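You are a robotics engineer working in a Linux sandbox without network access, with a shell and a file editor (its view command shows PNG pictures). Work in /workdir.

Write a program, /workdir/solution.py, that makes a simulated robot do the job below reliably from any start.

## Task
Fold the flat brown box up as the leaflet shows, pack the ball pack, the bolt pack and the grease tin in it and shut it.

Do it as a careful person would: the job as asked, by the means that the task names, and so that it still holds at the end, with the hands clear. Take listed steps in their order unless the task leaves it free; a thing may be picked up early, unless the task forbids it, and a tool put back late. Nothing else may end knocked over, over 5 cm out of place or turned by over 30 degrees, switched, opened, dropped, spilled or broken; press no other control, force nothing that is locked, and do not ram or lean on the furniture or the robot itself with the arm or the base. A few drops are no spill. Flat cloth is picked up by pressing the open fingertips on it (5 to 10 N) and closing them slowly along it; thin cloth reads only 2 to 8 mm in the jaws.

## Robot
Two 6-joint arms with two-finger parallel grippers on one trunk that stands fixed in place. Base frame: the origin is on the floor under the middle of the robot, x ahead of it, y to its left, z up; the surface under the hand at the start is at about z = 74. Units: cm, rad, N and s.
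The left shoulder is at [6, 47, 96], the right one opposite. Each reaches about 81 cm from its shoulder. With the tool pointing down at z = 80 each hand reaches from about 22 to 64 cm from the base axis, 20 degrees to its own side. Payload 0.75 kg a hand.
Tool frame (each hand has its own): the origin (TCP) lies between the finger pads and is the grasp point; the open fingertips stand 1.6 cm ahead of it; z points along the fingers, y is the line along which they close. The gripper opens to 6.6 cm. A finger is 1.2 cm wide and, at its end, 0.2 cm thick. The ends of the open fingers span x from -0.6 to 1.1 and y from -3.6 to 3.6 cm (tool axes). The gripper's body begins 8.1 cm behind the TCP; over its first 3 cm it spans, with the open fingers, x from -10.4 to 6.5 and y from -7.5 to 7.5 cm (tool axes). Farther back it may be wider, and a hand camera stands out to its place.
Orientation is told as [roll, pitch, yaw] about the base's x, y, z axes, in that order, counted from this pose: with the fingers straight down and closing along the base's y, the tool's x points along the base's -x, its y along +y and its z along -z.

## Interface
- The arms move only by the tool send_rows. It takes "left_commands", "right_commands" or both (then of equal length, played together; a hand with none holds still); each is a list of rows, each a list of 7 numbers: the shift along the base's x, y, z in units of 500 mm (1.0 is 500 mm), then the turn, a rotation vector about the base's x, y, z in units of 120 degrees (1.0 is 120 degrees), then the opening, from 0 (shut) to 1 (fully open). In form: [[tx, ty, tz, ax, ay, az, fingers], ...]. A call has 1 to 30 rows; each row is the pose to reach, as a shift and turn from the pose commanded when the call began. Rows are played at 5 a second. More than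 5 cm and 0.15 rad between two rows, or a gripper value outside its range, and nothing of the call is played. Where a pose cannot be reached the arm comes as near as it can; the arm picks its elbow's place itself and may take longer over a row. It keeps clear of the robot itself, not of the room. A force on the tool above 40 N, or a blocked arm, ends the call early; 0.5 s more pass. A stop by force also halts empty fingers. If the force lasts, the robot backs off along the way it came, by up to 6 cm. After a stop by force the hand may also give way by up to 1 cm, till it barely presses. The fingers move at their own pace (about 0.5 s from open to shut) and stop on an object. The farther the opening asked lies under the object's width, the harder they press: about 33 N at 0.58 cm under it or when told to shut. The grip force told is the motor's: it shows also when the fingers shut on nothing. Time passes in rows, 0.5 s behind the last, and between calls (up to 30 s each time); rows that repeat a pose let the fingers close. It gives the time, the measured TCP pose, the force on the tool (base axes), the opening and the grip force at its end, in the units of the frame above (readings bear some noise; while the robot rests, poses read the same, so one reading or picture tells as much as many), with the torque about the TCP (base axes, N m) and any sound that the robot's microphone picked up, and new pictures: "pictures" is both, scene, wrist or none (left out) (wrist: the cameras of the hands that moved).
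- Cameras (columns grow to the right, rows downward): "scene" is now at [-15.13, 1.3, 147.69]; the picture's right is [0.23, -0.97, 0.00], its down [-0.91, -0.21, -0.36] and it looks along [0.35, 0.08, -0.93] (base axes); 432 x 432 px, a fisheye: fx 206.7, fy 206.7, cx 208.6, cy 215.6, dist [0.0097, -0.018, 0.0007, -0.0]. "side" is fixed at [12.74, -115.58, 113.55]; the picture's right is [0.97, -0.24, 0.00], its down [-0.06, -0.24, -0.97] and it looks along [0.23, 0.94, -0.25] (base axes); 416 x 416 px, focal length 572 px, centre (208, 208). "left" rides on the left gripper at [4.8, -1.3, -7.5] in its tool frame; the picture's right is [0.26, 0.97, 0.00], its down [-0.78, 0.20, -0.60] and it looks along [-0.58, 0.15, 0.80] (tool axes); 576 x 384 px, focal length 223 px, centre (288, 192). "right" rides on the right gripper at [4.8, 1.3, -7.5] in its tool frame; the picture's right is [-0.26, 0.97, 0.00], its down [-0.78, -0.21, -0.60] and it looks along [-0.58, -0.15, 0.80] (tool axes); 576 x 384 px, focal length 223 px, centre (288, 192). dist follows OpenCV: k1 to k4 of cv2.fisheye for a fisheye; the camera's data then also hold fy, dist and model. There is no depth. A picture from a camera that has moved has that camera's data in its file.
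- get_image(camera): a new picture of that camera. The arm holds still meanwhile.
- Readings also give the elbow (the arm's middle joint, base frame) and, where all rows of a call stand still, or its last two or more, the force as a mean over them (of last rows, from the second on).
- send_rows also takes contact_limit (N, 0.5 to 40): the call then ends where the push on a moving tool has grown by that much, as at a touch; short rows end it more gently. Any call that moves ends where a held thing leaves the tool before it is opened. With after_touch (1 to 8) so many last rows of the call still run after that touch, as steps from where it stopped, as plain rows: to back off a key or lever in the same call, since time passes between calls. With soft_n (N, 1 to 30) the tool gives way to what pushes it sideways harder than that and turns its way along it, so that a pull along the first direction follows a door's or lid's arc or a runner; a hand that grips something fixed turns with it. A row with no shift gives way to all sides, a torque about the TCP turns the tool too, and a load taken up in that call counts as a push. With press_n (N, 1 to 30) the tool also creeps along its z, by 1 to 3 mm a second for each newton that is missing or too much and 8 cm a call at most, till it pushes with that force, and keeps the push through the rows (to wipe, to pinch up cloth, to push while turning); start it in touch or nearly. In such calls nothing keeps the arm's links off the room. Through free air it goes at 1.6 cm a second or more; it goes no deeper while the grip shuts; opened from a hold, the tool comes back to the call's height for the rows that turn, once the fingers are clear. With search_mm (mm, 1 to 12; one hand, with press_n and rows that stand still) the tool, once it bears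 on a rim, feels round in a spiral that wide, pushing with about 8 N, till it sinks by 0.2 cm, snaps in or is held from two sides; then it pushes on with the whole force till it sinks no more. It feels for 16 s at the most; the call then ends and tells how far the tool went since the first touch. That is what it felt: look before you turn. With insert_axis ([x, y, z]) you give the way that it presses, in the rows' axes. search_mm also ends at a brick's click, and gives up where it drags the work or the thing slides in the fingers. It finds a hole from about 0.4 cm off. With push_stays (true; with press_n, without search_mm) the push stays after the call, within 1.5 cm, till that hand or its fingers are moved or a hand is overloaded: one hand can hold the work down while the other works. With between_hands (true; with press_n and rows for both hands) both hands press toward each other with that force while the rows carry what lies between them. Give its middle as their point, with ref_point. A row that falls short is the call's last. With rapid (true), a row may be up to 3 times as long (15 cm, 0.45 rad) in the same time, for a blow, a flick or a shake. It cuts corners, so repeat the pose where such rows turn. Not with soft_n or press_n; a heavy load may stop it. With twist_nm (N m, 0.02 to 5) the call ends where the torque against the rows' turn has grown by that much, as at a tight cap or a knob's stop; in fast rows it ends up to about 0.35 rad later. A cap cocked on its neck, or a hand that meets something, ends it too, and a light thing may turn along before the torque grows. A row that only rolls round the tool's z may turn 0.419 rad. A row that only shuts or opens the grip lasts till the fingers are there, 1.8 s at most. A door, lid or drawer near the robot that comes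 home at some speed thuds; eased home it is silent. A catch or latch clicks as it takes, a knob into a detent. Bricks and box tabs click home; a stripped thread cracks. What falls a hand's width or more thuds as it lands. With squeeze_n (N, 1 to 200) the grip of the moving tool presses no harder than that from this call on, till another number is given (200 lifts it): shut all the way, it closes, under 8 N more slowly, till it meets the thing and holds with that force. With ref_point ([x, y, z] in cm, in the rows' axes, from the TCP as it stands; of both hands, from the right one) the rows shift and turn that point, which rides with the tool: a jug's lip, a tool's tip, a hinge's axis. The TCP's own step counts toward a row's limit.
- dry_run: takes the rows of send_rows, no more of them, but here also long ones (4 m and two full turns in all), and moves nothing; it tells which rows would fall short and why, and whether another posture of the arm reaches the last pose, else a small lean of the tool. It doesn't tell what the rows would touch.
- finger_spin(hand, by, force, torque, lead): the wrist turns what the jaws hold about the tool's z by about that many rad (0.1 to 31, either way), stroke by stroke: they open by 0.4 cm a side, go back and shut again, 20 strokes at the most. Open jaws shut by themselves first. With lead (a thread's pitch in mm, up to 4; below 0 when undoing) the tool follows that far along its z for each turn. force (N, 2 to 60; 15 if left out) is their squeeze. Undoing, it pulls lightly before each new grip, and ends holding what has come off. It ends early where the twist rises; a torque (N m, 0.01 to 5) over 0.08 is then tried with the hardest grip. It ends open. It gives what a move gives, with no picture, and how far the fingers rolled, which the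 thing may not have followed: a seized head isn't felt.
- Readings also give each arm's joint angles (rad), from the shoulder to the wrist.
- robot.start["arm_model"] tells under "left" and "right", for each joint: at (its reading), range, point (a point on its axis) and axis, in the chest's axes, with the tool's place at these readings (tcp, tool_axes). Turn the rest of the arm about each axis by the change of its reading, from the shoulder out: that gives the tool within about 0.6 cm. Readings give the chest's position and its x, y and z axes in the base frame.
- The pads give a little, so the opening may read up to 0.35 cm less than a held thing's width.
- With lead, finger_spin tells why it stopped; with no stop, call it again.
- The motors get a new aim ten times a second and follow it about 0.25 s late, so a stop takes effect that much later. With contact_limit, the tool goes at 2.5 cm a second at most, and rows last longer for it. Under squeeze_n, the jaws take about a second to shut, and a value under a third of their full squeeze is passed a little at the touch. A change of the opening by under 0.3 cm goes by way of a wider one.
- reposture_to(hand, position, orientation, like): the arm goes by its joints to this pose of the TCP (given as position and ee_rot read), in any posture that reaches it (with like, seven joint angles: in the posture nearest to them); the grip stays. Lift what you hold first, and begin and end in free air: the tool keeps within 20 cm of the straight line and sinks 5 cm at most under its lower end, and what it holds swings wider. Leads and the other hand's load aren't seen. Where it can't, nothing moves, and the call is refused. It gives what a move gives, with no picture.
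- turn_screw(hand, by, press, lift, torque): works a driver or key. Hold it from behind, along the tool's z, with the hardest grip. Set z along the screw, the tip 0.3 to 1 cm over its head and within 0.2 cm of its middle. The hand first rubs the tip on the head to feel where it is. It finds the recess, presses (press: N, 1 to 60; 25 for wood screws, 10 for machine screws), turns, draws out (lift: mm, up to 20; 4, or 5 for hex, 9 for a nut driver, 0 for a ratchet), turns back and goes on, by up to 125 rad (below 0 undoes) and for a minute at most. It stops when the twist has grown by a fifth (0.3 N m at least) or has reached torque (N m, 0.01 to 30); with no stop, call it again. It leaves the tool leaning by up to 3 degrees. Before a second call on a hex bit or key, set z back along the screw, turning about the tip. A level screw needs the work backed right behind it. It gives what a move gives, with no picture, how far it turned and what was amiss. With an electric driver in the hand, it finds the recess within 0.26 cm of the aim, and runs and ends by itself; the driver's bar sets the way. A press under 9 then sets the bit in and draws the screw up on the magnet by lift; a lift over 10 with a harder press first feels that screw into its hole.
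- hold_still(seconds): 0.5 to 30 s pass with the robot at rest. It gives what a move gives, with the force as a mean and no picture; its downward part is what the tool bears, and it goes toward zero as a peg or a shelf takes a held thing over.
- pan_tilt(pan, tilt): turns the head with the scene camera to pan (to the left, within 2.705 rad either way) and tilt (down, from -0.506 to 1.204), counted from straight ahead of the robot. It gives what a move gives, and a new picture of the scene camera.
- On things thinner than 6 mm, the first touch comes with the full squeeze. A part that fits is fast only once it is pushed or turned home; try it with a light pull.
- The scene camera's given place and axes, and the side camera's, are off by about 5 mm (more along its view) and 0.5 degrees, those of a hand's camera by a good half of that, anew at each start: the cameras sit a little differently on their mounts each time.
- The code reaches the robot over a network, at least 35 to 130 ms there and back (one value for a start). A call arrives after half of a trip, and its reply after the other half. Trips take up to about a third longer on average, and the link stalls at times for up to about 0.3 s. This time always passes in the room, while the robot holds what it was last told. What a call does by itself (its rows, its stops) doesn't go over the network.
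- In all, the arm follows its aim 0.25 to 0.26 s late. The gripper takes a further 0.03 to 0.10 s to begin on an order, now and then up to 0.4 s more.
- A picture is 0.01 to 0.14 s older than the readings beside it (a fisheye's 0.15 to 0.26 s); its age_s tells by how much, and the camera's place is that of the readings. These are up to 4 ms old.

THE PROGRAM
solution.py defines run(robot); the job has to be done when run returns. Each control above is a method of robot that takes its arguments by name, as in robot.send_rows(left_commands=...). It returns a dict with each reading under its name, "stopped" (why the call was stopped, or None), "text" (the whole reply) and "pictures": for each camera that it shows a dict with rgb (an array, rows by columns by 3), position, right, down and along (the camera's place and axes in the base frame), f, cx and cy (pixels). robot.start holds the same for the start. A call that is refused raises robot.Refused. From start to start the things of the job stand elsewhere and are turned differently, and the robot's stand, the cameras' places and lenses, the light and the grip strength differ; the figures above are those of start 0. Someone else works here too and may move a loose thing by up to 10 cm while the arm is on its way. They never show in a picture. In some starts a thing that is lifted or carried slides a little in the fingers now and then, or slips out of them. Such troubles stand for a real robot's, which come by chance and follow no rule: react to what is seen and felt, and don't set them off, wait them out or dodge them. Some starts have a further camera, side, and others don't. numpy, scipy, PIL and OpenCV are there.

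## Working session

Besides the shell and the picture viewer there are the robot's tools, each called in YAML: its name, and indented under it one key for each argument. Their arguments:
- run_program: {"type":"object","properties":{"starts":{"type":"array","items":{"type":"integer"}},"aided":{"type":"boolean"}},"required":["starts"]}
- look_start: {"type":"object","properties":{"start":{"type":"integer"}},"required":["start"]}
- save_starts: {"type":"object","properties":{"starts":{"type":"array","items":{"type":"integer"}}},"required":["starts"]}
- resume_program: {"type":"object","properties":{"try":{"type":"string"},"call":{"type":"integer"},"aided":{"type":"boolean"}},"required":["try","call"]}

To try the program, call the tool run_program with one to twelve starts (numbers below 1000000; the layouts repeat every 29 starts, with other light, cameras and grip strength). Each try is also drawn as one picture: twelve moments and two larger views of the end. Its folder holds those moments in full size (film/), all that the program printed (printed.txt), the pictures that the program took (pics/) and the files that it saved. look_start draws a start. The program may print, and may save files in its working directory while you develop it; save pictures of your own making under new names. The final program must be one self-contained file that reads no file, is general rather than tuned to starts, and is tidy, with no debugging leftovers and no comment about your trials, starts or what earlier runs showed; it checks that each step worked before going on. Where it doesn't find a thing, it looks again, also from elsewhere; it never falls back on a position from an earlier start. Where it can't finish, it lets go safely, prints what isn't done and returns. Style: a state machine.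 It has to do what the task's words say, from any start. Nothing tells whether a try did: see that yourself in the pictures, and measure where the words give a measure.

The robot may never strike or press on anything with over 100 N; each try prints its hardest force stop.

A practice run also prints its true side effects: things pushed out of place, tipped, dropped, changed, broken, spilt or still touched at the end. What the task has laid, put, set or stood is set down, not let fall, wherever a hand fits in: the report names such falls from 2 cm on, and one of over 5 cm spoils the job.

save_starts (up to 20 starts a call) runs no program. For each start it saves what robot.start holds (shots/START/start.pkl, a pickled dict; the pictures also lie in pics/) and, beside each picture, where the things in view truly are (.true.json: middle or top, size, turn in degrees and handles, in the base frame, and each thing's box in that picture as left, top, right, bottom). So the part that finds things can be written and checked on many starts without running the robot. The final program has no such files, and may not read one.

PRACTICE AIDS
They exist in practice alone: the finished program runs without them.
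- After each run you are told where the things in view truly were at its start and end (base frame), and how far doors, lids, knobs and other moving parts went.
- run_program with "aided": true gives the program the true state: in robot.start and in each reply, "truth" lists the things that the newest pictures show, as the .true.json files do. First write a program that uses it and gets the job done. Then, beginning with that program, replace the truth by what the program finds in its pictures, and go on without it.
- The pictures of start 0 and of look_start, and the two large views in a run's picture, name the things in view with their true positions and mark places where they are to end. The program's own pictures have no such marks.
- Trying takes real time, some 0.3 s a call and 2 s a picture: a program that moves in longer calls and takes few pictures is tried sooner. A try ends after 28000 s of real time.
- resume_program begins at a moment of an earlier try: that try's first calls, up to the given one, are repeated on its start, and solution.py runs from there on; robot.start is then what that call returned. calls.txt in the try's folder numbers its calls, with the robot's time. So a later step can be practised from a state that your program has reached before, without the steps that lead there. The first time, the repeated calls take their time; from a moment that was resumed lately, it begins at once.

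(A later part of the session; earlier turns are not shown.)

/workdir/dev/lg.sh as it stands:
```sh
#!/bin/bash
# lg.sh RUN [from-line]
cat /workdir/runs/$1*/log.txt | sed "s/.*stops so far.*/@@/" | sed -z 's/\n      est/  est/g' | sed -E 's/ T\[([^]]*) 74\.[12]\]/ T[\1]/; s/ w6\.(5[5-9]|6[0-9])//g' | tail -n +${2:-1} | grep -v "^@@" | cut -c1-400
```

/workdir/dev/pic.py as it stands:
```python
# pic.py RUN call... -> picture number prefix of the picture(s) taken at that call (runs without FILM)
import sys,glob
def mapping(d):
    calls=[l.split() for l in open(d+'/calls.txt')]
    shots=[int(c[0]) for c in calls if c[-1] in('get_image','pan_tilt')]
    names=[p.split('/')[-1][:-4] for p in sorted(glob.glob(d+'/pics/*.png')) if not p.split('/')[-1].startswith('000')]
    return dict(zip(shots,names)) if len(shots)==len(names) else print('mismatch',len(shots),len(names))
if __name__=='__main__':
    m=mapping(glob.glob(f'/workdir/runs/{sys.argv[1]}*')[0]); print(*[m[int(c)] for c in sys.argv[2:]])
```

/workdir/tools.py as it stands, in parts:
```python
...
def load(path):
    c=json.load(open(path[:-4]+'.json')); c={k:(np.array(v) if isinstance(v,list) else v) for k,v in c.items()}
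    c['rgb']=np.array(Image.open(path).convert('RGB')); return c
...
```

```bash
cd /workdir; dev/lg.sh 042_start6 38 | head -175 | cut -c1-220
```

```text
== fold up the far side 30 t=46
31 t=50 |l [-0.10 10.79 2.13] d[-0.10 0.29 0.13] e0.3 F[-0 -1 3] |r [0.03 -20.01 1.97] d[0.03 -0.01 0.10] e0.2 F[-0 0 2]
32 see left 1 est[32.4 -7.3] 19.3 T[32.9 -7.3] 18
33 see right 1 est[32.4 -7.2] 19.2 T[32.9 -7.3] 18
34 t=52 |l [0.06 10.36 0.51] d[0.06 -0.14 0.01] e0.3 F[-1 5 8] |r [-0.18 -19.99 0.33] d[-0.18 0.01 -0.04] e0.4 F[-4 -0 8]
35 t=55 |l [10.46 8.88 0.48] d[-0.39 -0.24 -0.02] e1.0 F[-6 5 9] |r [1.06 -20.05 0.36] d[0.15 -0.34 -0.01] e0.2 F[2 -2 4]
36 t=57 |l [0.09 10.16 8.61] d[0.16 -0.30 0.11] e0.3 F[2 -2 -4] |r [0.10 -19.91 8.22] d[0.07 0.13 -0.15] e0.5 F[-1 -0 -4]
37 see left 1 est[40.6 -6.1] 0.8 T[37.6 -5.9] 8
38 see right 0 est[40.6 -6.1] 0.8 T[37.6 -5.9] 8
39 see scene 0 est[40.6 -6.1] 0.8 T[37.6 -5.9] 8
40 t=60 |l [-0.08 10.59 2.07] d[-0.08 0.09 0.07] e0.5 F[0 -0 2] |r [-0.04 -20.04 1.78] d[-0.04 -0.04 -0.09] e0.5 F[-1 0 2]
41 see left 1 est[40.7 -6.3] 0.7 T[37.6 -5.9] 8
42 see right -1 est[40.7 -6.3] 0.7 T[37.6 -5.9] 8
43 t=62 |l [0.14 10.63 0.53] d[0.14 0.13 0.03] e0.3 F[-2 3 10] |r [-0.06 -19.92 0.34] d[-0.06 0.08 -0.03] e0.1 F[2 3 8]
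44 t=64 |l [-0.60 11.19 0.53] d[0.10 0.04 0.03] e0.6 F[6 -5 8] |r [-1.24 -19.56 0.33] d[-0.08 -0.20 -0.04] e0.1 F[7 -1 6] w6.53
45 t=66 |l [0.16 10.21 8.38] d[0.03 -0.07 -0.12] e0.2 F[0 -0 -3] |r [-0.06 -20.17 8.34] d[-0.11 0.05 -0.04] e0.3 F[-0 -0 -3]
46 see left 1 est[39.9 -6.0] 0.3 T[36.7 -5.4] 7
47 see right -1 est[39.9 -6.0] 0.3 T[36.7 -5.4] 7
48 see scene -1 est[39.9 -6.0] 0.3 T[36.7 -5.4] 7
49 t=69 |r [11.35 -5.55 8.72] d[-0.12 -0.05 0.14] e0.3 F[-7 -4 0]
50 t=71 |l [-2.55 0.26 2.03] d[-0.05 0.06 -0.04] e0.4 F[1 -2 2]
51 see left 1 est[40.0 -6.0] 0.7 T[36.7 -5.4] 7
52 t=73 |l [-2.45 0.16 0.59] d[0.05 -0.04 0.02] e0.5 F[2 -4 21]
53 t=75 |r [11.32 -5.68 1.99] d[0.05 -0.18 0.22] e0.3 F[-1 -1 1]
54 see right -1 est[40.0 -6.0] 0.7 T[36.8 -5.4] 7
55 see scene 1 est[39.4 -5.6] 0.9 T[36.8 -5.4] 7
56 t=78 |r [10.07 -5.03 0.66] d[-0.61 0.47 0.08] e1.4 F[8 -4 6] |l [-1.84 -0.20 0.59] d[0.07 0.04 0.03] e0.7 F[-7 -1 19]
57 t=82 |r [8.28 -4.07 2.50] d[-1.48 1.43 -1.04] e2.5 F[16 5 -3]
57 pry 13 0 -> 2.31
58 favours {'far side': 42} {'far side': 2} -> 0.38
59 t=83 |r [11.56 -5.44 4.13] d[0.09 0.06 0.05] e0.1 F[-8 -5 1] |l [-1.96 -0.28 0.58] d[-0.04 -0.04 0.02] e0.8 F[-0 0 22]
60 t=85 |r [11.39 -5.35 1.80] d[0.12 0.15 0.03] e0.1 F[0 1 2]
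61 see right -1 est[39.4 -5.6] 0.9 T[36.7 -5.5] 7 FS=5/4
62 see scene 1 est[38.9 -5.5] 1.2 T[36.7 -5.5] 7 FS=5/4
63 t=88 |r [9.97 -5.22 0.65] d[-0.71 0.28 0.07] e1.3 F[8 -4 7] |l [-1.46 -0.27 0.58] d[-0.03 0.01 0.02] e0.9 F[-5 -2 21]
64 t=92 |r [8.45 -4.44 2.81] d[-1.32 1.06 -0.73] e2.1 F[18 5 -2]
64 pry 13 0 -> 1.84
65 favours {'far side': 42} {'far side': 2} -> 0.52
66 t=93 |r [11.59 -5.60 3.94] d[0.11 -0.10 -0.14] e0.2 F[-8 -4 0] |l [-1.50 -0.33 0.59] d[-0.07 -0.05 0.02] e0.8 F[0 -2 20]
67 t=95 |r [11.36 -5.38 1.80] d[0.09 0.12 0.02] e0.2 F[1 1 1]
68 see right -1 est[38.9 -5.5] 1.2 T[36.7 -5.5] 6 FS=9/8
69 see scene 1 est[38.2 -5.5] 2.3 T[36.7 -5.5] 6 FS=9/8
70 t=98 |r [10.32 -5.56 0.58] d[-0.35 -0.06 -0.00] e0.5 F[8 -1 5] |l [-0.88 -0.34 0.59] d[-0.06 -0.03 0.02] e1.0 F[-4 -1 20]
71 t=102 |r [8.82 -4.71 2.56] d[-0.95 0.79 -0.38] e1.2 F[14 4 -4]
71 pry 8 0.6 -> 1.29
72 favours {'far side': 42} {'far side': 2} -> 0.62
73 t=103 |r [7.50 -4.86 4.05] d[-0.68 0.64 -0.32] e0.9 F[10 5 -4] |l [-0.93 -0.38 0.60] d[-0.11 -0.07 0.03] e1.0 F[-1 1 20]
74 t=106 |r [3.57 -5.62 4.04] d[1.82 -0.12 1.26] e3.5 F[15 5 11] |l [-1.11 -0.41 0.60] d[-0.30 -0.10 0.03] e1.3 F[-2 1 24] w6.53
74 hinge -> 118.49
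75 t=107 |r [3.45 -5.78 3.66] d[1.70 -0.28 0.88] e3.3 F[13 2 10]
75 hinge -> 123.12
76 t=109 |r [3.31 -5.98 3.38] d[1.56 -0.48 0.59] e3.1 F[17 2 12]
76 hinge -> 127.79
77 t=110 |r [3.21 -6.13 3.07] d[1.45 -0.63 0.29] e2.9 F[18 3 13]
77 hinge -> 132.64
78 t=112 |r [3.08 -6.26 2.75] d[1.33 -0.76 -0.03] e2.7 F[18 2 16]
78 hinge -> 138.4
79 t=114 |r [3.05 -6.29 2.71] d[1.29 -0.79 -0.07] e2.6 F[18 1 14]
79 hinge -> 139.42
80 t=115 |r [3.05 -6.31 2.69] d[1.29 -0.81 -0.09] e2.7 F[18 1 15]
80 hinge -> 139.73
81 t=117 |r [3.01 -6.33 2.66] d[1.26 -0.83 -0.12] e2.5 F[17 1 14]
81 hinge -> 140.56
82 t=118 |r [2.97 -6.37 2.62] d[1.22 -0.87 -0.16] e2.6 F[18 0 15]
82 hinge -> 141.63
83 t=120 |r [2.94 -6.39 2.59] d[1.18 -0.89 -0.19] e2.5 F[17 1 15]
83 hinge -> 142.48
84 t=122 |r [2.92 -6.39 2.57] d[1.16 -0.89 -0.21] e2.4 F[16 0 14]
84 hinge -> 143.02
85 t=123 |r [2.89 -6.41 2.55] d[1.13 -0.91 -0.23] e2.4 F[17 1 14]
85 hinge -> 143.66
86 t=125 |r [2.86 -6.43 2.52] d[1.11 -0.93 -0.27] e2.3 F[17 0 15]
86 hinge -> 144.41
87 t=126 |r [2.83 -6.44 2.48] d[1.08 -0.94 -0.31] e2.3 F[16 -1 14]
87 hinge -> 145.35
88 t=128 |r [2.80 -6.46 2.45] d[1.04 -0.96 -0.34] e2.2 F[15 -1 14]
88 hinge -> 146.15
89 t=129 |r [2.78 -6.47 2.43] d[1.02 -0.97 -0.36] e2.3 F[16 -0 14]
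89 hinge -> 146.68
90 t=131 |r [2.77 -6.49 2.43] d[1.02 -0.99 -0.36] e2.2 F[16 0 14]
91 t=134 |r [9.28 -5.46 9.34] d[-0.10 0.04 -0.24] e0.4 F[1 0 -3]
92 favours {'far side': 89, 'far front ear': -20, 'far back ear': -20} {'far side': 12, 'far front ear': 0, 'far back ear': 0} -> 0.91
92 see right 0 est[38.2 -5.5] 2.3 T[35.7 -5.8] 2 FS=89/59 FFE=-20/0 FBE=-20/0
93 t=136 |l [-0.79 -0.53 8.37] d[0.03 -0.22 -0.20] e0.5 F[0 0 -4]
94 peek scene est[38.2 -5.5] 2.3 T[35.9 -5.9] 3 FS=89/59 FFE=-20/0 FBE=-20/0
== fold up the near side 94 t=136
95 t=139 |l [0.01 10.75 2.06] d[0.01 0.25 0.06] e0.2 F[1 -2 2] |r [0.05 -20.03 1.93] d[0.05 -0.03 0.06] e0.3 F[-0 1 2]
96 see left -1 est[38.2 -5.5] 2.3 T[35.9 -5.9] 3 FS=89/59 FFE=-20/0 FBE=-20/0
97 see right 0 est[38.2 -5.5] 2.3 T[35.9 -5.9] 3 FS=89/59 FFE=-20/0 FBE=-20/0
98 see scene 1 est[36.0 -6.0] 2.1 T[35.9 -5.9] 3 FS=75/59 FFE=-20/0 FBE=-17/0
99 t=142 |l [0.19 10.41 0.53] d[0.19 -0.09 0.03] e0.3 F[1 -2 9] |r [-0.14 -20.01 0.38] d[-0.14 -0.01 0.01] e0.3 F[-1 -0 8] w6.53
100 t=144 |l [1.49 10.36 0.52] d[-0.40 -0.09 0.02] e0.5 F[-7 5 11] |r [0.41 -20.22 0.36] d[-0.27 -0.20 -0.02] e0.3 F[-6 -2 6]
101 t=146 |l [-2.16 9.87 8.59] d[0.07 -0.16 0.09] e0.4 F[-0 1 -3] |r [-2.46 -20.59 8.33] d[-0.13 -0.12 -0.04] e0.2 F[-0 -0 -3]
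102 see left 1 est[37.4 -6.2] 0.7 T[36.9 -6.0] 1 FS=75/58 FFE=-20/0 FBE=-16/0
103 see right 1 est[37.0 -6.1] 1.1 T[36.9 -6.0] 1 FS=74/58 FFE=-20/0 FBE=-15/0
104 see scene 1 est[36.7 -6.1] 1.4 T[36.9 -6.0] 1 FS=72/58 FFE=-19/0 FBE=-15/0
105 t=148 |l [-0.05 10.50 1.74] d[-0.05 0.00 -0.26] e0.7 F[-1 1 1] |r [0.04 -20.00 2.01] d[0.04 -0.00 0.14] e0.4 F[1 2 3]
106 see left 1 est[36.5 -6.3] 1.9 T[36.9 -6.0] 1 FS=72/58 FFE=-19/0 FBE=-14/0
107 see right 1 est[36.6 -6.2] 1.9 T[36.9 -6.0] 1 FS=72/58 FFE=-19/0 FBE=-14/0
108 t=150 |l [0.10 10.52 0.56] d[0.10 0.02 0.06] e0.4 F[2 -2 6] |r [-0.07 -19.96 0.33] d[-0.07 0.04 -0.04] e0.2 F[1 2 10]
109 t=152 |l [2.70 11.18 0.54] d[-0.53 0.14 0.04] e0.7 F[-7 2 10] |r [2.39 -19.57 0.30] d[-0.10 -0.12 -0.07] e0.3 F[-7 -3 10]
110 t=154 |l [-0.29 10.52 8.58] d[-0.01 0.06 0.08] e0.3 F[-0 -1 -5] |r [0.03 -20.14 8.13] d[0.02 -0.10 -0.24] e0.1 F[-1 0 -4]
111 see left 1 est[39.0 -5.6] 1.5 T[39.3 -5.5] 1 FS=71/58 FFE=-17/0 FBE=-13/0
112 see right 1 est[39.1 -5.6] 1.4 T[39.3 -5.5] 1 FS=71/58 FFE=-17/0 FBE=-13/0
113 see scene 1 est[39.1 -5.6] 1.2 T[39.3 -5.5] 1 FS=71/58 FFE=-16/0 FBE=-13/0
114 t=157 |r [-11.69 -5.53 8.70] d[-0.21 -0.03 0.19] e0.4 F[-3 -4 1]
115 t=160 |l [2.48 0.46 2.27] d[-0.02 0.26 0.21] e0.3 F[1 -2 3]
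116 see left 1 est[39.0 -5.6] 1.3 T[39.3 -5.5] 1 FS=71/58 FFE=-16/0 FBE=-13/0
117 t=161 |l [2.64 0.18 0.56] d[0.14 -0.02 -0.00] e0.5 F[-1 2 26]
118 t=164 |r [-11.30 -5.54 1.81] d[-0.03 -0.04 0.10] e0.3 F[-2 -3 2]
119 see right 1 est[39.4 -5.7] 0.7 T[39.4 -5.5] 1 FS=71/58 FFE=-16/0 FBE=-13/0
120 t=166 |r [-10.51 -5.51 0.49] d[0.16 -0.01 -0.02] e0.8 F[-18 -4 10] |l [2.37 0.31 0.56] d[0.13 -0.07 -0.01] e0.5 F[6 3 24] w6.53
121 t=170 |r [-6.68 -6.41 3.94] d[3.09 -0.91 0.46] e2.7 F[0 -1 -3]
121 pry 13 0 -> 3.25
122 t=172 |r [-11.46 -5.29 3.95] d[0.01 0.21 -0.05] e0.5 F[3 3 -3] |l [2.56 0.37 0.58] d[0.31 -0.02 0.01] e0.5 F[2 -2 22]
123 t=173 |r [-11.27 -5.35 1.73] d[0.01 0.15 0.02] e0.4 F[-1 -2 3]
124 see right 1 est[39.5 -5.8] 1.8 T[39.6 -5.5] 2 FS=71/58 NS=5/7 FFE=-16/0 FBE=-13/0
125 t=176 |r [-10.36 -5.64 0.52] d[0.31 -0.14 0.01] e1.1 F[-17 -8 9] |l [2.38 0.38 0.57] d[0.31 -0.03 -0.00] e0.5 F[2 8 25] w6.51
126 t=180 |r [-7.98 -5.65 3.84] d[1.79 -0.15 0.37] e1.7 F[-7 1 -0]
126 pry 13 0 -> 1.83
127 favours {'near side': 42} {'near side': 2} -> 0.71
128 t=181 |r [-11.34 -5.50 4.05] d[0.13 0.00 0.04] e0.3 F[3 3 -2] |l [2.43 0.42 0.58] d[0.36 0.00 0.01] e0.5 F[0 0 23]
129 t=183 |r [-11.21 -5.56 1.74] d[0.07 -0.06 0.03] e0.2 F[-1 -2 3]
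130 see right 1 est[39.8 -5.8] 1.8 T[39.6 -5.5] 3 FS=71/58 NS=9/27 FFE=-16/0 FBE=-13/0
131 t=185 |r [-9.45 -5.88 0.61] d[1.23 -0.38 0.10] e0.8 F[-7 -3 2] |l [2.19 0.43 0.57] d[0.38 -0.02 0.00] e0.4 F[3 3 24] w6.52
132 t=189 |r [-8.07 -5.79 3.05] d[1.70 -0.29 0.17] e1.6 F[-3 0 -6]
132 pry 8 0.6 -> 1.73
133 favours {'near side': 42} {'near side': 2} -> 0.71
134 t=191 |r [-7.77 -5.79 3.88] d[0.41 -0.29 -0.42] e0.7 F[-3 2 -7] |l [2.20 0.46 0.58] d[0.39 0.00 0.01] e0.5 F[4 -3 22]
135 t=193 |r [-2.15 -5.55 2.99] d[-0.40 -0.05 0.27] e0.7 F[-12 -9 17] |l [2.22 0.48 0.56] d[0.41 0.02 -0.01] e0.5 F[4 -3 23]
135 hinge -> 144.03
136 t=195 |r [-1.87 -5.56 2.62] d[-0.12 -0.06 -0.10] e0.6 F[-10 -4 13]
136 hinge -> 150.69
137 t=196 |r [-1.82 -5.57 2.52] d[-0.07 -0.07 -0.20] e0.6 F[-8 -2 10]
137 hinge -> 152.28
138 t=198 |r [-1.81 -5.57 2.50] d[-0.06 -0.07 -0.22] e0.6 F[-7 -1 9]
138 hinge -> 152.6
139 t=200 |r [-1.79 -5.57 2.47] d[-0.04 -0.07 -0.25] e0.6 F[-9 -3 9]
139 hinge -> 153.11
140 t=201 |r [-1.78 -5.57 2.46] d[-0.03 -0.07 -0.26] e0.6 F[-8 -1 8]
140 hinge -> 153.3
141 t=203 |r [-1.78 -5.57 2.46] d[-0.03 -0.07 -0.26] e0.6 F[-8 -1 6]
141 hinge -> 153.3
142 t=204 |r [-1.78 -5.57 2.47] d[-0.03 -0.07 -0.25] e0.6 F[-8 -3 6]
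142 hinge -> 153.18
143 t=206 |r [-1.77 -5.56 2.47] d[-0.02 -0.06 -0.25] e0.7 F[-6 -2 6]
144 t=209 |r [-9.32 -5.39 9.48] d[0.06 0.11 -0.03] e0.4 F[4 3 -3]
145 favours {'near side': 89, 'near front ear': -20, 'near back ear': -20} {'near side': 12, 'near front ear': 0, 'near back ear': 0} -> 0.91
145 see right 1 est[39.7 -5.7] 2.3 T[39.7 -5.5] 3 FS=71/58 NS=88/92 FFE=-16/0 NFE=-20/-30 FBE=-13/0 NBE=-22/-29
146 t=211 |l [2.15 0.25 8.45] d[0.26 -0.11 -0.12] e0.2 F[1 -1 -3]
147 peek scene est[39.7 -5.7] 2.3 T[39.6 -5.5] 3 FS=71/58 NS=88/91 FFE=-16/0 NFE=-20/-30 FBE=-13/0 NBE=-22/-29
== fold in the back ears 147 t=211
148 t=214 |l [0.12 16.22 2.06] d[0.12 0.22 0.06] e0.7 F[2 -0 2]
149 see left 1 est[39.5 -5.5] 3.5 T[39.6 -5.5] 3 FS=71/58 NS=89/91 FFE=-16/0 NFE=-20/-30 FBE=-13/0 NBE=-24/-29
150 t=216 |l [-0.11 15.91 0.52] d[-0.11 -0.09 0.02] e0.6 F[-0 1 11]
151 t=218 |r [-9.16 -11.46 6.89] d[0.07 -0.10 0.26] e0.5 F[1 1 2] w5.45
152 see right 1 est[39.4 -5.5] 3.1 T[39.6 -5.5] 3 FS=71/58 NS=89/91 FFE=-16/0 NFE=-20/-30 FBE=-13/0 NBE=-24/-29
153 t=220 |r [-9.25 -11.27 3.46] d[-0.07 0.09 -0.07] e0.3 F[1 -0 2] w5.45
154 t=221 |r [-9.33 -11.33 3.35] d[-0.07 -0.06 -0.11] e0.3 F[1 -2 2] w0.21
156 t=228 |r [-6.69 -4.75 3.55] d[0.08 0.10 -0.09] e0.1 F[-0 -1 3] w0.21
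158 t=238 |r [-5.09 -8.09 3.42] d[0.00 0.02 -0.15] e0.2 F[4 4 -4] w0.21
159 t=240 |r [-5.11 -8.11 3.44] d[-0.01 0.00 -0.13] e0.2 F[3 3 -2] w2.47
160 t=241 |r [-5.23 -8.15 9.00] d[-0.08 -0.03 -0.18] e0.4 F[-0 -0 -3] w2.47
161   ! right hand out of reach, approached as far as the arm can: row 15 (row 15: joint 2 at its end (1 is at the shoulder); short by 0.4 cm and 0.017 rad)
162   ! right hand out of reach, approached as far as the arm can: row 11 (row 11: joint 6 at its end (1 is at the shoulder); short by 1.3 cm and 0.175 rad)
162 t=248 |r [18.60 -6.51 12.70] d[7.33 4.86 6.60] e71.3 F[2 0 -1] w5.47
163 see right 0 est[39.4 -5.5] 3.1 T[39.5 -5.5] 2 FS=71/56 NS=89/89 FFE=-16/0 NFE=-20/-29 FBE=-13/-0 NBE=84/85
164   ! right hand out of reach, approached as far as the arm can: row 1 (row 1: joint 6 at its end (1 is at the shoulder); short by 0.9 cm and 0.052 rad)
164 t=250 |r [18.99 -6.05 13.51] d[8.75 5.32 10.33] e72.4 F[-2 -2 1] w5.47
165 t=251 |r [19.05 -5.93 13.63] d[8.80 5.43 10.45] e72.8 F[-0 -1 1] w0.00
== TROUBLE fold in the back ears 165 the far back ear wasn't caught
166 t=253 |l [-0.19 15.88 0.54] d[-0.13 -0.10 0.04] e0.9 F[-3 5 6]
167 t=255 |l [-0.38 17.01 8.96] d[-0.32 -0.23 -0.04] e0.7 F[-1 0 -4]
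168 t=256 |l [-2.15 21.00 16.05] d[-0.31 -0.35 0.05] e0.8 F[4 -4 -1]
169 t=258 |r [19.13 -5.97 13.73] d[8.88 5.39 10.55] e72.8 F[-0 -1 -0] w2.02
```

```bash
cd /workdir; sed -n 158,168p runs/042_start6/calls.txt | cut -c1-400; python3 - <<'E'
import pickle
s=pickle.load(open('/workdir/shots/0/start.pkl','rb'))
for h in ('left','right'):
    print(h,[(j['range']) for j in s['arm_model'][h]['joints']] if 'joints' in s['arm_model'][h] else s['arm_model'][h])
E
python3 dev/pic.py 042_start6 37 38 39 46 47 48; cat dev/ov.py
```

```text
158 238.4 s send_rows
159 239.7 s send_rows
160 240.9 s send_rows
161 245.1 s send_rows
162 248.4 s send_rows
163 248.5 s get_image
164 249.8 s send_rows
165 251.4 s send_rows
166 253.2 s send_rows
167 254.8 s send_rows
168 256.4 s send_rows
left {'at': [0.31503, 0.1103, 0.0, 1.56713, -0.00209, 1.48283, 0.31224], 'range': [[-3.05433, 3.05433], [-1.81514, 1.22173], [0.0, 0.0], [0.03491, 3.10669], [-3.05433, 3.05433], [-1.8326, 2.19911], [-3.05433, 3.05433]], 'point': [[6.0, 47.0, -4.8], [6.0, 47.0, 0.0], [6.0, 47.0, 0.0], [14.77, 44.14, 29.16], [33.68, 37.98, 27.03], [43.13, 34.9, 25.96], [42.95, 34.98, 15.49]], 'axis': [[0.0, 0.0, -1.0], [0.3098, 0.9508, 0.0], [0.0, 0.0, 0.0], [0.3098, 0.9508, 0.0], [-0.9454, 0.3081, 0.1066], [0.3101, 0.9507, 0.0021], [0.0172, -0.0078, 0.9998]], 'slides': [False, False, False, False, False, False, False], 'tcp': [42.79, 35.06, 5.99], 'tool_axes': [[-0.9999, 0.0021, 0.0165], [0.0022, 1.0, 0.0078], [-0.0164, 0.0078, -0.9998]]}
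right {'at': [0.94073, 0.44872, 0.0, 1.18246, 0.00087, 1.53327, 0.93305], 'range': [[-3.05433, 3.05433], [-1.81514, 1.22173], [0.0, 0.0], [0.03491, 3.10669], [-3.05433, 3.05433], [-1.8326, 2.19911], [-3.05433, 3.05433]], 'point': [[6.0, -47.0, -4.81], [6.0, -47.0, 0.0], [6.0, -47.0, 0.0], [16.83, -32.15, 24.45], [28.59, -16.02, 23.24], [34.47, -7.95, 22.64], [34.32, -8.14, 12.17]], 'axis': [[0.0, 0.0, 1.0], [-0.808, 0.5891, 0.0], [0.0, 0.0, 0.0], [-0.808, 0.5891, 0.0], [0.5881, 0.8066, -0.0604], [-0.808, 0.5892, 0.0008], [-0.0142, -0.018, -0.9997]], 'slides': [False, False, False, False, False, False, False], 'tcp': [34.19, -8.31, 2.67], 'tool_axes': [[-0.9999, -0.0067, 0.0135], [-0.007, 0.9998, -0.0179], [-0.0134, -0.018, -0.9997]]}
045_left 046_right 047_scene 055_left 056_right 057_scene
# ov.py RUN cols width name[:l,t,r,b][@call] ...  pictures with the model drawn in -> v/o.png
import sys,glob,pickle,json
from PIL import Image,ImageDraw
exec(''.join(open(f).read() for f in sorted(glob.glob('/workdir/src/[a-e]*.py'))))
def states(d):
    out={}; f=open(d+'/states.pkl','rb')
    try:
        while True: s=pickle.load(f); out[s['n']]=s
    except EOFError: return out
S0=pickle.load(open('/workdir/shots/10/start.pkl','rb'))
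def rebuild(s):
    arms={h:Arm(h,S0) for h in HANDS}
    for h,dd in s['arms'].items(): arms[h].__dict__.update(pickle.loads(pickle.dumps({k:v for k,v in dd.items() if k not in('goal','command')})))
    tr=Tracker(arms); tr.__dict__.update(pickle.loads(pickle.dumps(s['box']))); return arms,tr
def picture(p):
    j=json.load(open(p[:-4]+'.json')); j['rgb']=np.array(Image.open(p).convert('RGB')); return j
def rundir(r): return glob.glob(f'/workdir/runs/{r}*')[0]
def pics(d):
    """call number -> picture files"""
    return sorted(glob.glob(d+'/pics/*.png'))
if __name__=='__main__':
    d=rundir(sys.argv[1]); cols=int(sys.argv[2]); w=int(sys.argv[3]); ST=states(d); ims=[]
    for a in sys.argv[4:]:
        a,*at=a.split('@'); n,*c=a.split(':'); p=sorted(glob.glob(f'{d}/pics/{n}*.png'))[0]; pic=picture(p); cam=p[:-4].split('_')[-1]
        crop=tuple(map(int,c[0].split(','))) if c else (0,0,*pic['rgb'].shape[1::-1]); k=w/(crop[2]-crop[0])
        im=Image.fromarray((255*(pic['rgb']/255.)**0.75).astype(np.uint8)).crop(crop).resize((w,int(k*(crop[3]-crop[1]))),Image.LANCZOS); D=ImageDraw.Draw(im)
        if at:
            arms,tr=rebuild(ST[int(at[0])]); v=View(cam,pic,arms); C=tr.camera(v)[0]
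            _,_,px,_,oc=tr.edges(v,C,tr.poses())
            for q,o in zip((px+0.5-crop[:2])*k,oc): D.ellipse([q[0]-1,q[1]-1,q[0]+1,q[1]+1],fill=(0,255,255) if o else (0,255,0))
            for h,arm in arms.items():
                t,R=arm.true_tip()
                for s in(-1,1):
                    q=(C.project(np.array([t+R@vec(x,s*arm.width/2,0) for x in(-.5,.5)]))+0.5-crop[:2])*k; D.line(q.ravel().tolist(),fill=(255,0,0))
        if cam in HANDS: im=im.rotate(180)
        ImageDraw.Draw(im).text((3,3),p.split('/')[-1][:-4],fill=(255,255,0)); ims.append(im)
    rows=[ims[i:i+cols] for i in range(0,len(ims),cols)]
    W=Image.new('RGB',(cols*w,sum(max(i.size[1] for i in r) for r in rows))); y=0
    for r in rows:
        for k,i in enumerate(r): W.paste(i,(k*w,y))
        y+=max(i.size[1] for i in r)
    W.save('/workdir/v/o.png')
```

```bash
cd /workdir; L=$(grep -n "== fold up the near side" runs/042_start5/log.txt | head -1 | cut -d: -f1); dev/lg.sh 042_start5 $L | head -50 | cut -c1-220
```

```text
== fold up the near side 70 t=113
71 t=116 |r [-11.51 -5.48 8.40] d[-0.03 0.02 -0.11] e0.3 F[-2 -5 1]
72 t=118 |l [2.66 0.63 2.25] d[0.16 0.43 0.19] e0.3 F[-1 1 2]
73 see left 1 est[39.1 -6.6] 0.2 T[39.3 -7.5] 0 FS=91/94 FFE=-20/-38 FBE=-35/-37
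74 t=120 |l [2.63 0.27 0.49] d[0.13 0.07 -0.07] e0.8 F[-0 0 21]
75 t=122 |r [-11.30 -5.58 1.72] d[-0.03 -0.08 0.01] e0.4 F[-2 -2 2]
76 see right 1 est[39.3 -6.9] -0.7 T[39.3 -7.5] 0 FS=91/92 FFE=-20/-38 FBE=-35/-37
77 t=124 |r [-10.55 -5.52 0.46] d[0.13 -0.02 -0.05] e0.6 F[-16 -6 4] |l [2.48 0.64 0.50] d[0.13 0.07 -0.08] e0.7 F[1 7 25] w6.49
78   ! stopped in row 9 (left hand): the force on the tool passed its limit at 40 N (the readings are from after the stop); the commanded pose is now the measured one
78 STOP stopped in row 9 (left hand): the force on the tool passed its limit at 40 N (the readings are from after the stop); the commanded pose is now the measured one
78 t=127 |r [-10.27 -5.66 1.46] d[0.00 0.00 0.00] e0.0 F[-2 -3 0]
== TROUBLE fold up the near side 78 stopped in row 9 (left hand): the force on the tool passed its limit at 40 N (the readings are from after the stop); the commanded pose is now the measured one
79 t=128 |l [2.74 0.73 0.58] d[-0.00 -0.01 0.01] e0.1 F[-0 2 1]
80 t=130 |l [2.35 2.32 8.61] d[-0.35 -0.04 -0.39] e0.7 F[1 -1 -4]
81 t=132 |l [0.18 6.21 15.61] d[-0.47 -0.12 -0.39] e0.5 F[6 -6 -1]
82 t=134 |r [-10.23 -5.59 1.45] d[0.04 0.07 -0.01] e0.2 F[0 -0 2]
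83 t=135 |r [-10.76 -6.28 8.71] d[-0.13 -0.03 -0.29] e0.1 F[-1 -1 -3]
84 t=137 |r [-12.80 -10.12 15.66] d[-0.22 0.16 -0.34] e0.5 F[2 4 -1]
85 t=142 |l [-3.54 36.84 22.19] d[0.19 -0.04 0.19] e0.2 F[5 -3 0] |r [-3.14 -31.05 21.97] d[-0.21 0.06 -0.03] e0.3 F[-0 1 -4]
86 search -> 1.0
86 see scene 1 est[39.9 -6.7] 1.4 T[39.6 -7.4] 1 FS=93/92 FFE=-28/-38 FBE=-36/-37
87 t=146 |l [-1.63 17.38 14.75] d[-0.05 0.34 -0.25] e0.8 F[-4 4 0] |r [-0.31 -18.00 15.01] d[0.14 -0.01 0.01] e0.3 F[-5 -2 -1]
88 see left 1 est[39.8 -6.7] 1.3 T[39.6 -7.4] 1 FS=93/92 FFE=-35/-38 FBE=-36/-37
89 see right 1 est[39.7 -6.8] 1.3 T[39.6 -7.4] 1 FS=93/92 FFE=-35/-38 FBE=-36/-37
== fold up the near side 89 t=146
90 t=151 |r [-11.55 -5.65 8.61] d[-0.07 -0.15 0.11] e0.5 F[-3 -5 1]
91 t=155 |l [2.51 0.10 2.01] d[0.01 -0.10 -0.05] e0.4 F[1 -1 2]
92 see left 1 est[39.7 -6.7] 1.4 T[39.6 -7.4] 1 FS=93/92 FFE=-35/-38 FBE=-36/-37
93 t=156 |l [2.54 0.19 0.51] d[0.04 -0.01 -0.05] e1.0 F[1 -1 22]
94 t=159 |r [-11.34 -5.78 1.88] d[-0.07 -0.28 0.18] e0.5 F[-3 -3 2]
95 see right 1 est[39.7 -6.9] 0.9 T[39.7 -7.5] 1 FS=93/91 FFE=-35/-38 FBE=-36/-37
96 t=161 |r [-10.64 -5.42 0.45] d[0.04 0.08 -0.06] e0.7 F[-19 -5 12] |l [2.46 0.37 0.50] d[-0.01 -0.03 -0.06] e1.2 F[1 7 24] w6.50
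97 t=165 |r [-9.48 -5.63 2.98] d[0.29 -0.13 -0.49] e1.3 F[-15 -3 -2]
97 pry 13 0 -> 0.58
98 t=167 |r [-11.35 -5.55 3.84] d[0.13 -0.05 -0.17] e0.2 F[2 2 -3] |l [2.85 0.56 0.52] d[0.39 0.16 -0.04] e1.1 F[2 -4 22]
99 t=168 |r [-11.26 -5.67 1.36] d[0.02 -0.17 -0.35] e0.3 F[-2 -4 2]
100 see right 1 est[40.1 -6.9] 2.9 T[40.1 -7.3] 3 FS=93/90 NS=8/8 FFE=-35/-38 FBE=-36/-37
101 t=171 |r [-10.50 -5.52 0.47] d[0.18 -0.02 -0.04] e0.7 F[-13 -6 6] |l [2.46 0.48 0.52] d[0.38 0.14 -0.04] e1.1 F[7 -1 23] w6.54
102 t=175 |r [-9.59 -5.40 2.82] d[0.18 0.10 -0.05] e1.3 F[-14 -3 -2]
102 pry 8 0.6 -> 0.22
103 t=177 |r [-8.11 -5.42 4.25] d[0.07 0.08 -0.05] e0.5 F[-7 -2 -2] |l [2.51 0.52 0.52] d[0.43 0.18 -0.04] e1.3 F[1 0 22]
104 t=179 |r [-1.91 -5.28 3.15] d[-0.16 0.22 0.43] e0.3 F[-10 -6 15] |l [2.53 0.51 0.51] d[0.45 0.18 -0.05] e1.3 F[1 -1 22]
104 hinge -> 144.2
105 t=181 |r [-1.76 -5.27 2.95] d[-0.01 0.23 0.24] e0.3 F[-8 -2 12]
105 hinge -> 147.48
106 t=182 |r [-1.72 -5.28 2.85] d[0.03 0.22 0.14] e0.3 F[-8 -1 11]
106 hinge -> 148.93
107 t=184 |r [-1.65 -5.28 2.76] d[0.10 0.22 0.05] e0.2 F[-7 -0 11]
107 hinge -> 150.47
108 t=186 |r [-1.62 -5.28 2.72] d[0.13 0.22 0.01] e0.3 F[-7 1 9]
```

```bash
cd /workdir; L=$(grep -n "== tip the lid" runs/042_start5/log.txt | head -1 | cut -d: -f1); dev/lg.sh 042_start5 $L | sed -E 's/ (FS|NS|FFE|NFE|FBE|NBE|FW|WT|IW)=[-0-9\/]*//g' | head -110 | cut -c1-220
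```

```text
== tip the lid over 392 t=707
393 t=711 |l [-0.08 7.79 7.51] d[-0.08 -0.01 0.01] e0.3 F[1 -1 3] w4.06
394 see left 1 est[37.7 5.6] 1.8 T[37.6 4.9] 1 BW=38/40 lid=5/-0 FWG=49/50 NWG=55/55 flap=87/84
395 t=713 |l [-0.11 7.81 3.40] d[-0.11 0.01 0.10] e0.3 F[1 -2 1] w4.06
396 t=715 |l [-0.10 7.81 3.38] d[-0.10 0.01 0.08] e0.2 F[-0 -2 5] w0.91
397 t=717 |l [0.24 8.27 3.42] d[0.24 0.47 0.12] e0.6 F[-6 8 4] w0.83
398 t=718 |l [0.09 8.14 3.26] d[0.09 0.34 -0.04] e0.6 F[-4 6 1] w3.96
399 t=720 |l [0.15 8.09 8.51] d[0.15 0.29 0.01] e0.3 F[0 0 -2] w3.96
400 t=724 |l [-0.10 10.99 2.41] d[-0.10 0.24 -0.09] e0.5 F[-3 3 3]
401 see left 1 est[37.6 -3.6] -0.1 T[37.6 -4.0] 0 BW=39/40 lid=3/-0 FWG=49/50 NWG=55/55 flap=87/84
402 see right 1 est[37.6 -3.6] -0.0 T[37.6 -4.0] 0 BW=40/40 FWG=49/50 NWG=55/55 flap=87/84
403 t=729 |l [0.24 8.82 2.56] d[0.24 0.07 0.06] e0.2 F[-4 4 2] |r [7.46 -24.13 9.86] d[-0.04 0.25 0.02] e0.8 F[2 -0 2]
405 t=738 |r [7.67 -3.58 14.39] d[0.17 -0.34 0.24] e0.6 F[-3 -3 2]
406 peek scene est[37.6 -3.6] -0.0 T[37.6 -4.2] 0 BW=90/40 lid=29/27 FWG=49/50 NWG=55/55 flap=87/84
== tuck in the wings 406 t=738
407 t=743 |l [-12.28 -1.37 14.61] d[-0.08 0.12 -0.07] e0.4 F[0 3 1] w0.00
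408 see left 1 est[37.8 -3.7] 0.6 T[37.7 -4.2] 0 BW=89/90 lid=28/28 FWG=49/50 NWG=55/55 flap=87/84
409 see right 1 est[37.7 -3.7] 0.5 T[37.7 -4.2] 0 BW=90/90 lid=28/28 FWG=49/50 NWG=55/55 flap=87/84
410 t=748 |r [4.84 -2.63 13.73] d[0.17 -0.01 -0.10] e0.5 F[13 3 -2] |l [-8.41 -1.47 13.04] d[-0.73 -0.82 0.26] e1.4 F[-8 7 1] w0.00
411 t=749 |r [4.16 -2.22 13.70] d[-0.51 0.39 -0.13] e0.8 F[6 1 -3] |l [-7.03 -1.10 13.13] d[0.66 -0.45 0.35] e1.4 F[-7 7 2] w0.00
412 t=752 |r [3.79 1.74 10.20] d[-0.88 0.76 0.59] e2.0 F[3 -0 9] |l [-5.65 2.16 8.45] d[2.03 0.07 0.77] e2.1 F[-1 -2 4] w0.00
413 t=755 |r [6.28 0.40 12.11] d[-1.22 1.12 0.71] e2.3 F[-0 1 5] |l [-11.50 1.38 10.84] d[0.12 -0.30 0.12] e0.5 F[0 -0 -4] w0.00
414 see left -1 est[37.7 -3.7] 0.5 T[43.9 -0.8 74.4] -46 tilt2 BW=89/90 lid=54/29 FWG=88/131 NWG=88/55 flap=87/84
415 see right -1 est[37.7 -3.7] 0.5 T[43.9 -0.8 74.4] -46 tilt2 BW=89/90 lid=54/29 FWG=88/131 NWG=88/55 flap=87/84
416 see scene -1 est[37.7 -3.7] 0.5 T[43.9 -0.8 74.4] -46 tilt2 BW=89/90 lid=54/29 FWG=88/131 NWG=88/55 flap=87/84
== TROUBLE tuck in the wings 416 the box isn't where it was
417 t=758 |l [-11.53 1.30 10.96] d[-0.03 -0.08 0.12] e0.1 F[1 -0 -3] w2.00
418 t=760 |l [-13.21 1.77 14.43] d[-0.04 -0.13 0.15] e0.4 F[1 -7 -2] w2.00
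419 t=761 |l [-15.04 5.80 16.13] d[0.09 -0.12 0.13] e0.3 F[0 -6 -1] w2.00
420 t=763 |r [6.19 0.46 12.18] d[-0.09 0.05 0.07] e0.3 F[1 -0 -1]
421 t=764 |r [5.81 -1.62 14.34] d[-0.57 0.38 -0.57] e1.0 F[5 4 -3]
422 t=765 |r [4.21 -5.93 15.75] d[-0.13 0.05 -0.25] e0.3 F[6 4 -2]
423 t=770 |l [-1.64 33.72 21.90] d[-0.26 -0.01 -0.10] e0.4 F[-5 0 -1] w6.39 |r [-2.02 -34.28 22.08] d[-0.00 -0.01 0.08] e0.2 F[5 1 0]
424 search -> 1.0
424 see scene 1 est[44.0 0.5] -49.8 T[43.8 0.1] -51 BW=50/63 lid=26/28 FWG=62/75 NWG=60/55 flap=87/84
425 t=776 |l [-14.35 9.56 20.01] d[-0.07 0.12 0.01] e0.4 F[-5 -2 -1] w6.39 |r [13.65 -11.70 23.75] d[-0.11 -0.09 -0.25] e0.7 F[-1 -7 -2]
426 see left 1 est[44.1 0.8] -51.5 T[43.8 0.1] -51 BW=49/63 lid=26/28 FWG=61/75 NWG=60/55 flap=87/84
427 see right 1 est[44.0 0.8] -51.3 T[43.8 0.1] -51 BW=49/63 lid=27/28 FWG=61/75 NWG=60/55 flap=87/84
== tip the lid over 427 t=776
428   ! left hand out of reach, approached as far as the arm can: row 11 (row 11: joint 2 at its end (1 is at the shoulder); short by 2.2 cm and 0.087 rad)
428 STOP a hand fell short
428 t=780 |l [-7.70 6.66 6.08] d[-7.70 -1.14 -1.42] e19.2 F[-8 -1 4] w3.99
== TROUBLE tip the lid over 428 a hand fell short
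429 t=782 |l [-7.81 6.68 6.16] d[-3.70 -0.47 2.57] e9.6 F[-18 -4 4] w6.00
430   ! left hand out of reach, approached as far as the arm can: row 2 (row 2: joint 2 at its end (1 is at the shoulder); short by 2.1 cm and 0.087 rad)
430 STOP a hand fell short
430 t=783 |l [-9.46 6.50 4.90] d[-5.85 -0.89 -4.10] e14.1 F[8 3 16] w5.99
431 t=785 |l [-7.30 8.33 16.60] d[0.68 0.01 0.60] e3.8 F[10 2 -1] w6.00
432 t=787 |r [14.16 -11.30 23.76] d[-0.01 0.19 0.00] e0.1 F[-1 -6 0]
433 t=788 |r [15.02 -11.96 27.58] d[0.05 0.14 -0.00] e0.3 F[0 1 -2]
434 t=790 |r [16.93 -16.09 27.84] d[0.09 0.07 0.26] e0.6 F[1 6 1]
435 t=792 |l [-27.20 11.94 22.47] d[0.60 -0.06 0.47] e2.8 F[6 1 1] w6.52 |r [25.24 -30.38 22.01] d[-0.03 0.14 0.01] e0.3 F[1 5 2]
436 search -> 1.0
436 see scene 1 est[43.6 1.3] -49.6 T[43.3 0.8] -51 BW=47/47 lid=17/28 FWG=61/75 NWG=60/55 flap=87/84
437 t=797 |l [-14.28 9.59 20.15] d[-0.05 0.08 0.15] e1.0 F[-5 -1 -1] w6.52 |r [13.61 -11.79 23.86] d[-0.09 -0.11 -0.14] e0.4 F[-1 -6 -2]
438 see left 1 est[43.7 1.5] -51.0 T[43.3 0.8] -51 BW=47/47 lid=17/28 FWG=61/75 NWG=60/55 flap=87/84
439 see right 1 est[43.6 1.6] -51.0 T[43.3 0.8] -51 BW=47/47 lid=17/28 FWG=61/75 NWG=60/55 flap=87/84
== tip the lid over 439 t=797
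440 t=801 |l [0.41 7.74 9.40] d[0.41 -0.06 1.90] e1.7 F[-5 -1 2] w4.00
441 see left 1 est[43.8 1.4] -50.8 T[43.3 0.8] -51 BW=47/47 lid=17/28 FWG=61/75 NWG=60/55 flap=87/84
442 t=804 |l [0.41 7.79 4.43] d[0.41 -0.01 1.13] e1.4 F[-11 -2 5] w4.00
443 t=805 |l [0.47 7.75 4.45] d[0.47 -0.05 1.15] e1.7 F[-5 -1 8] w0.88
444 t=808 |l [1.37 7.67 4.51] d[1.37 -0.13 1.21] e2.4 F[7 -5 7] w0.89
445 t=810 |l [1.34 7.76 4.52] d[1.34 -0.04 1.22] e2.2 F[-4 4 1] w3.99
446 t=811 |l [-0.08 7.73 7.91] d[-0.08 -0.07 -0.59] e0.6 F[-0 -0 -2] w3.99
447 t=815 |l [-0.04 10.72 1.83] d[-0.04 -0.03 -0.67] e0.7 F[-3 3 3]
448 see left 1 est[37.6 -4.2] 0.8 T[38.1 -4.7] -1 BW=49/47 lid=19/27 FWG=70/75 NWG=62/55 flap=87/84
449 see right 1 est[38.0 -4.1] -0.4 T[38.1 -4.7] -1 BW=48/47 lid=23/27 FWG=73/75 NWG=60/55 flap=87/84
450 t=821 |l [0.00 8.77 2.58] d[0.00 0.02 0.08] e0.6 F[-3 2 2] |r [7.55 -19.15 15.35] d[0.05 -0.03 0.10] e0.6 F[1 0 2]
451 t=827 |r [7.68 -3.24 14.10] d[0.18 0.00 -0.06] e0.2 F[-3 -2 0]
452 peek scene est[38.0 -4.1] -0.4 T[38.1 -4.7] -1 BW=90/47 lid=29/46 FWG=73/75 NWG=60/55 flap=87/84
== tuck in the wings 452 t=827
453 t=832 |l [-12.37 -1.38 14.63] d[-0.17 0.11 -0.05] e0.5 F[-0 -1 2] w0.00
454 see left 1 est[38.2 -4.2] -0.2 T[38.1 -4.7] -1 BW=88/80 lid=26/46 FWG=73/75 NWG=60/55 flap=87/84
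455 see right 1 est[38.1 -4.3] -0.2 T[38.1 -4.7] -1 BW=88/80 lid=27/46 FWG=74/75 NWG=60/55 flap=87/84
456 t=837 |r [4.83 -3.35 14.14] d[0.16 -0.20 0.01] e0.4 F[12 3 -2] |l [-8.13 -1.62 13.28] d[-0.45 -0.46 0.14] e1.4 F[-8 8 1] w0.00
457 t=838 |r [4.60 -3.23 14.05] d[-0.07 -0.08 -0.09] e0.4 F[13 4 -2] |l [-7.70 -1.62 13.34] d[-0.02 -0.46 0.20] e1.5 F[-8 3 2] w0.00
458 t=842 |r [3.40 1.14 9.53] d[-1.28 0.37 -0.34] e1.9 F[3 -1 2] |l [-6.38 1.04 10.02] d[1.30 -0.84 2.06] e2.9 F[-5 -1 12] w0.00
459 t=844 |r [5.57 0.58 12.35] d[-1.93 1.29 0.95] e3.3 F[-0 1 4] |l [-11.40 1.37 10.94] d[0.22 -0.07 -0.04] e0.1 F[0 0 -4] w0.00
460 see left -1 est[38.1 -4.3] -0.2 T[43.9 -1.1 74.7] -39 tilt4 BW=89/90 lid=54/27 FWG=88/132 NWG=88/44 flap=87/84
461 see right -1 est[38.1 -4.3] -0.2 T[43.9 -1.1 74.7] -39 tilt4 BW=89/90 lid=54/27 FWG=88/132 NWG=88/44 flap=87/84
462 see scene -1 est[38.1 -4.3] -0.2 T[44.3 -1.2 74.7] -41 tilt4 BW=89/90 lid=54/28 FWG=88/131 NWG=88/44 flap=87/84
== TROUBLE tuck in the wings 462 the box isn't where it was
463 t=847 |l [-11.54 1.29 11.03] d[-0.14 -0.08 0.08] e0.4 F[0 -0 -4] w2.00
464 t=849 |l [-13.12 1.88 14.56] d[-0.07 -0.01 0.17] e0.3 F[0 -6 -2] w2.00
465 t=850 |l [-15.01 5.85 15.94] d[0.06 -0.04 -0.06] e0.3 F[1 -6 -1] w2.00
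466 t=852 |r [5.32 0.53 12.23] d[-0.25 -0.05 -0.12] e0.5 F[5 3 -4]
467 t=853 |r [5.57 -1.98 15.05] d[-0.15 -0.14 -0.08] e0.2 F[4 3 -3]
468 t=854 |r [3.63 -5.89 16.02] d[-0.10 -0.05 0.02] e0.4 F[6 3 -1]
469 t=860 |l [-2.49 34.11 21.95] d[-0.24 -0.18 -0.05] e0.3 F[-5 3 -2] w6.40 |r [-2.07 -33.78 21.98] d[-0.03 -0.07 -0.02] e0.5 F[4 1 1]
470 search -> 1.0
470 see scene 1 est[44.0 1.6] -42.9 T[43.7 1.2] -44 BW=50/56 lid=25/28 FWG=61/81 NWG=60/44 flap=87/84
471 t=865 |l [-13.15 11.39 20.15] d[-0.12 0.29 0.15] e0.4 F[-6 -2 -0] w6.40 |r [12.27 -13.17 23.77] d[0.02 0.02 -0.23] e0.3 F[-2 -7 -2]
472 see left 1 est[43.9 1.8] -44.2 T[43.7 1.2] -44 BW=50/56 lid=25/28 FWG=62/81 NWG=60/44 flap=87/84
473 see right 1 est[43.9 1.8] -44.3 T[43.7 1.2] -44 BW=50/56 lid=25/28 FWG=62/81 NWG=60/44 flap=87/84
== tip the lid over 473 t=865
474 t=869 |l [-0.38 7.70 5.88] d[-0.38 -0.10 -1.62] e1.6 F[12 1 -1] w4.00
475 see left 1 est[43.9 1.9] -43.8 T[43.7 1.2] -44 BW=50/56 lid=25/28 FWG=62/81 NWG=60/44 flap=87/84
476 t=870 |l [-0.11 7.69 2.88] d[-0.11 -0.11 -0.42] e0.4 F[13 -0 -2] w4.00
477 t=872 |l [-0.11 7.71 2.89] d[-0.11 -0.09 -0.41] e0.4 F[7 1 0] w0.89
478 t=874 |l [0.03 7.90 3.25] d[0.03 0.10 -0.05] e0.9 F[3 -4 -5] w0.89
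479 t=876 |l [0.09 7.82 3.50] d[0.09 0.02 0.20] e0.6 F[4 -3 -2] w3.99
480 t=877 |l [0.21 7.56 8.87] d[0.21 -0.24 0.37] e0.5 F[-0 -0 -3] w3.99
481 t=881 |l [0.03 10.59 2.96] d[0.03 -0.16 0.46] e0.4 F[-4 3 3]
482 see left 1 est[37.6 -3.8] -0.5 T[37.6 -4.3] -1 BW=49/56 lid=24/28 FWG=79/81 NWG=60/44 flap=87/84
483 see right 1 est[37.6 -3.8] -0.4 T[37.6 -4.3] -1 BW=49/56 lid=25/28 FWG=80/81 NWG=61/44 flap=87/84
484 t=887 |l [0.15 8.81 2.70] d[0.15 0.06 0.20] e0.4 F[-3 4 2] |r [7.37 -18.20 15.88] d[-0.13 0.06 0.08] e0.7 F[2 -1 2]
485 t=893 |r [7.61 -3.40 14.28] d[0.11 -0.16 0.13] e0.4 F[-4 -3 1]
486 peek scene est[37.6 -3.8] -0.4 T[37.6 -4.3] -1 BW=90/56 lid=29/46 FWG=80/81 NWG=61/44 flap=87/84
== tuck in the wings 486 t=893
```

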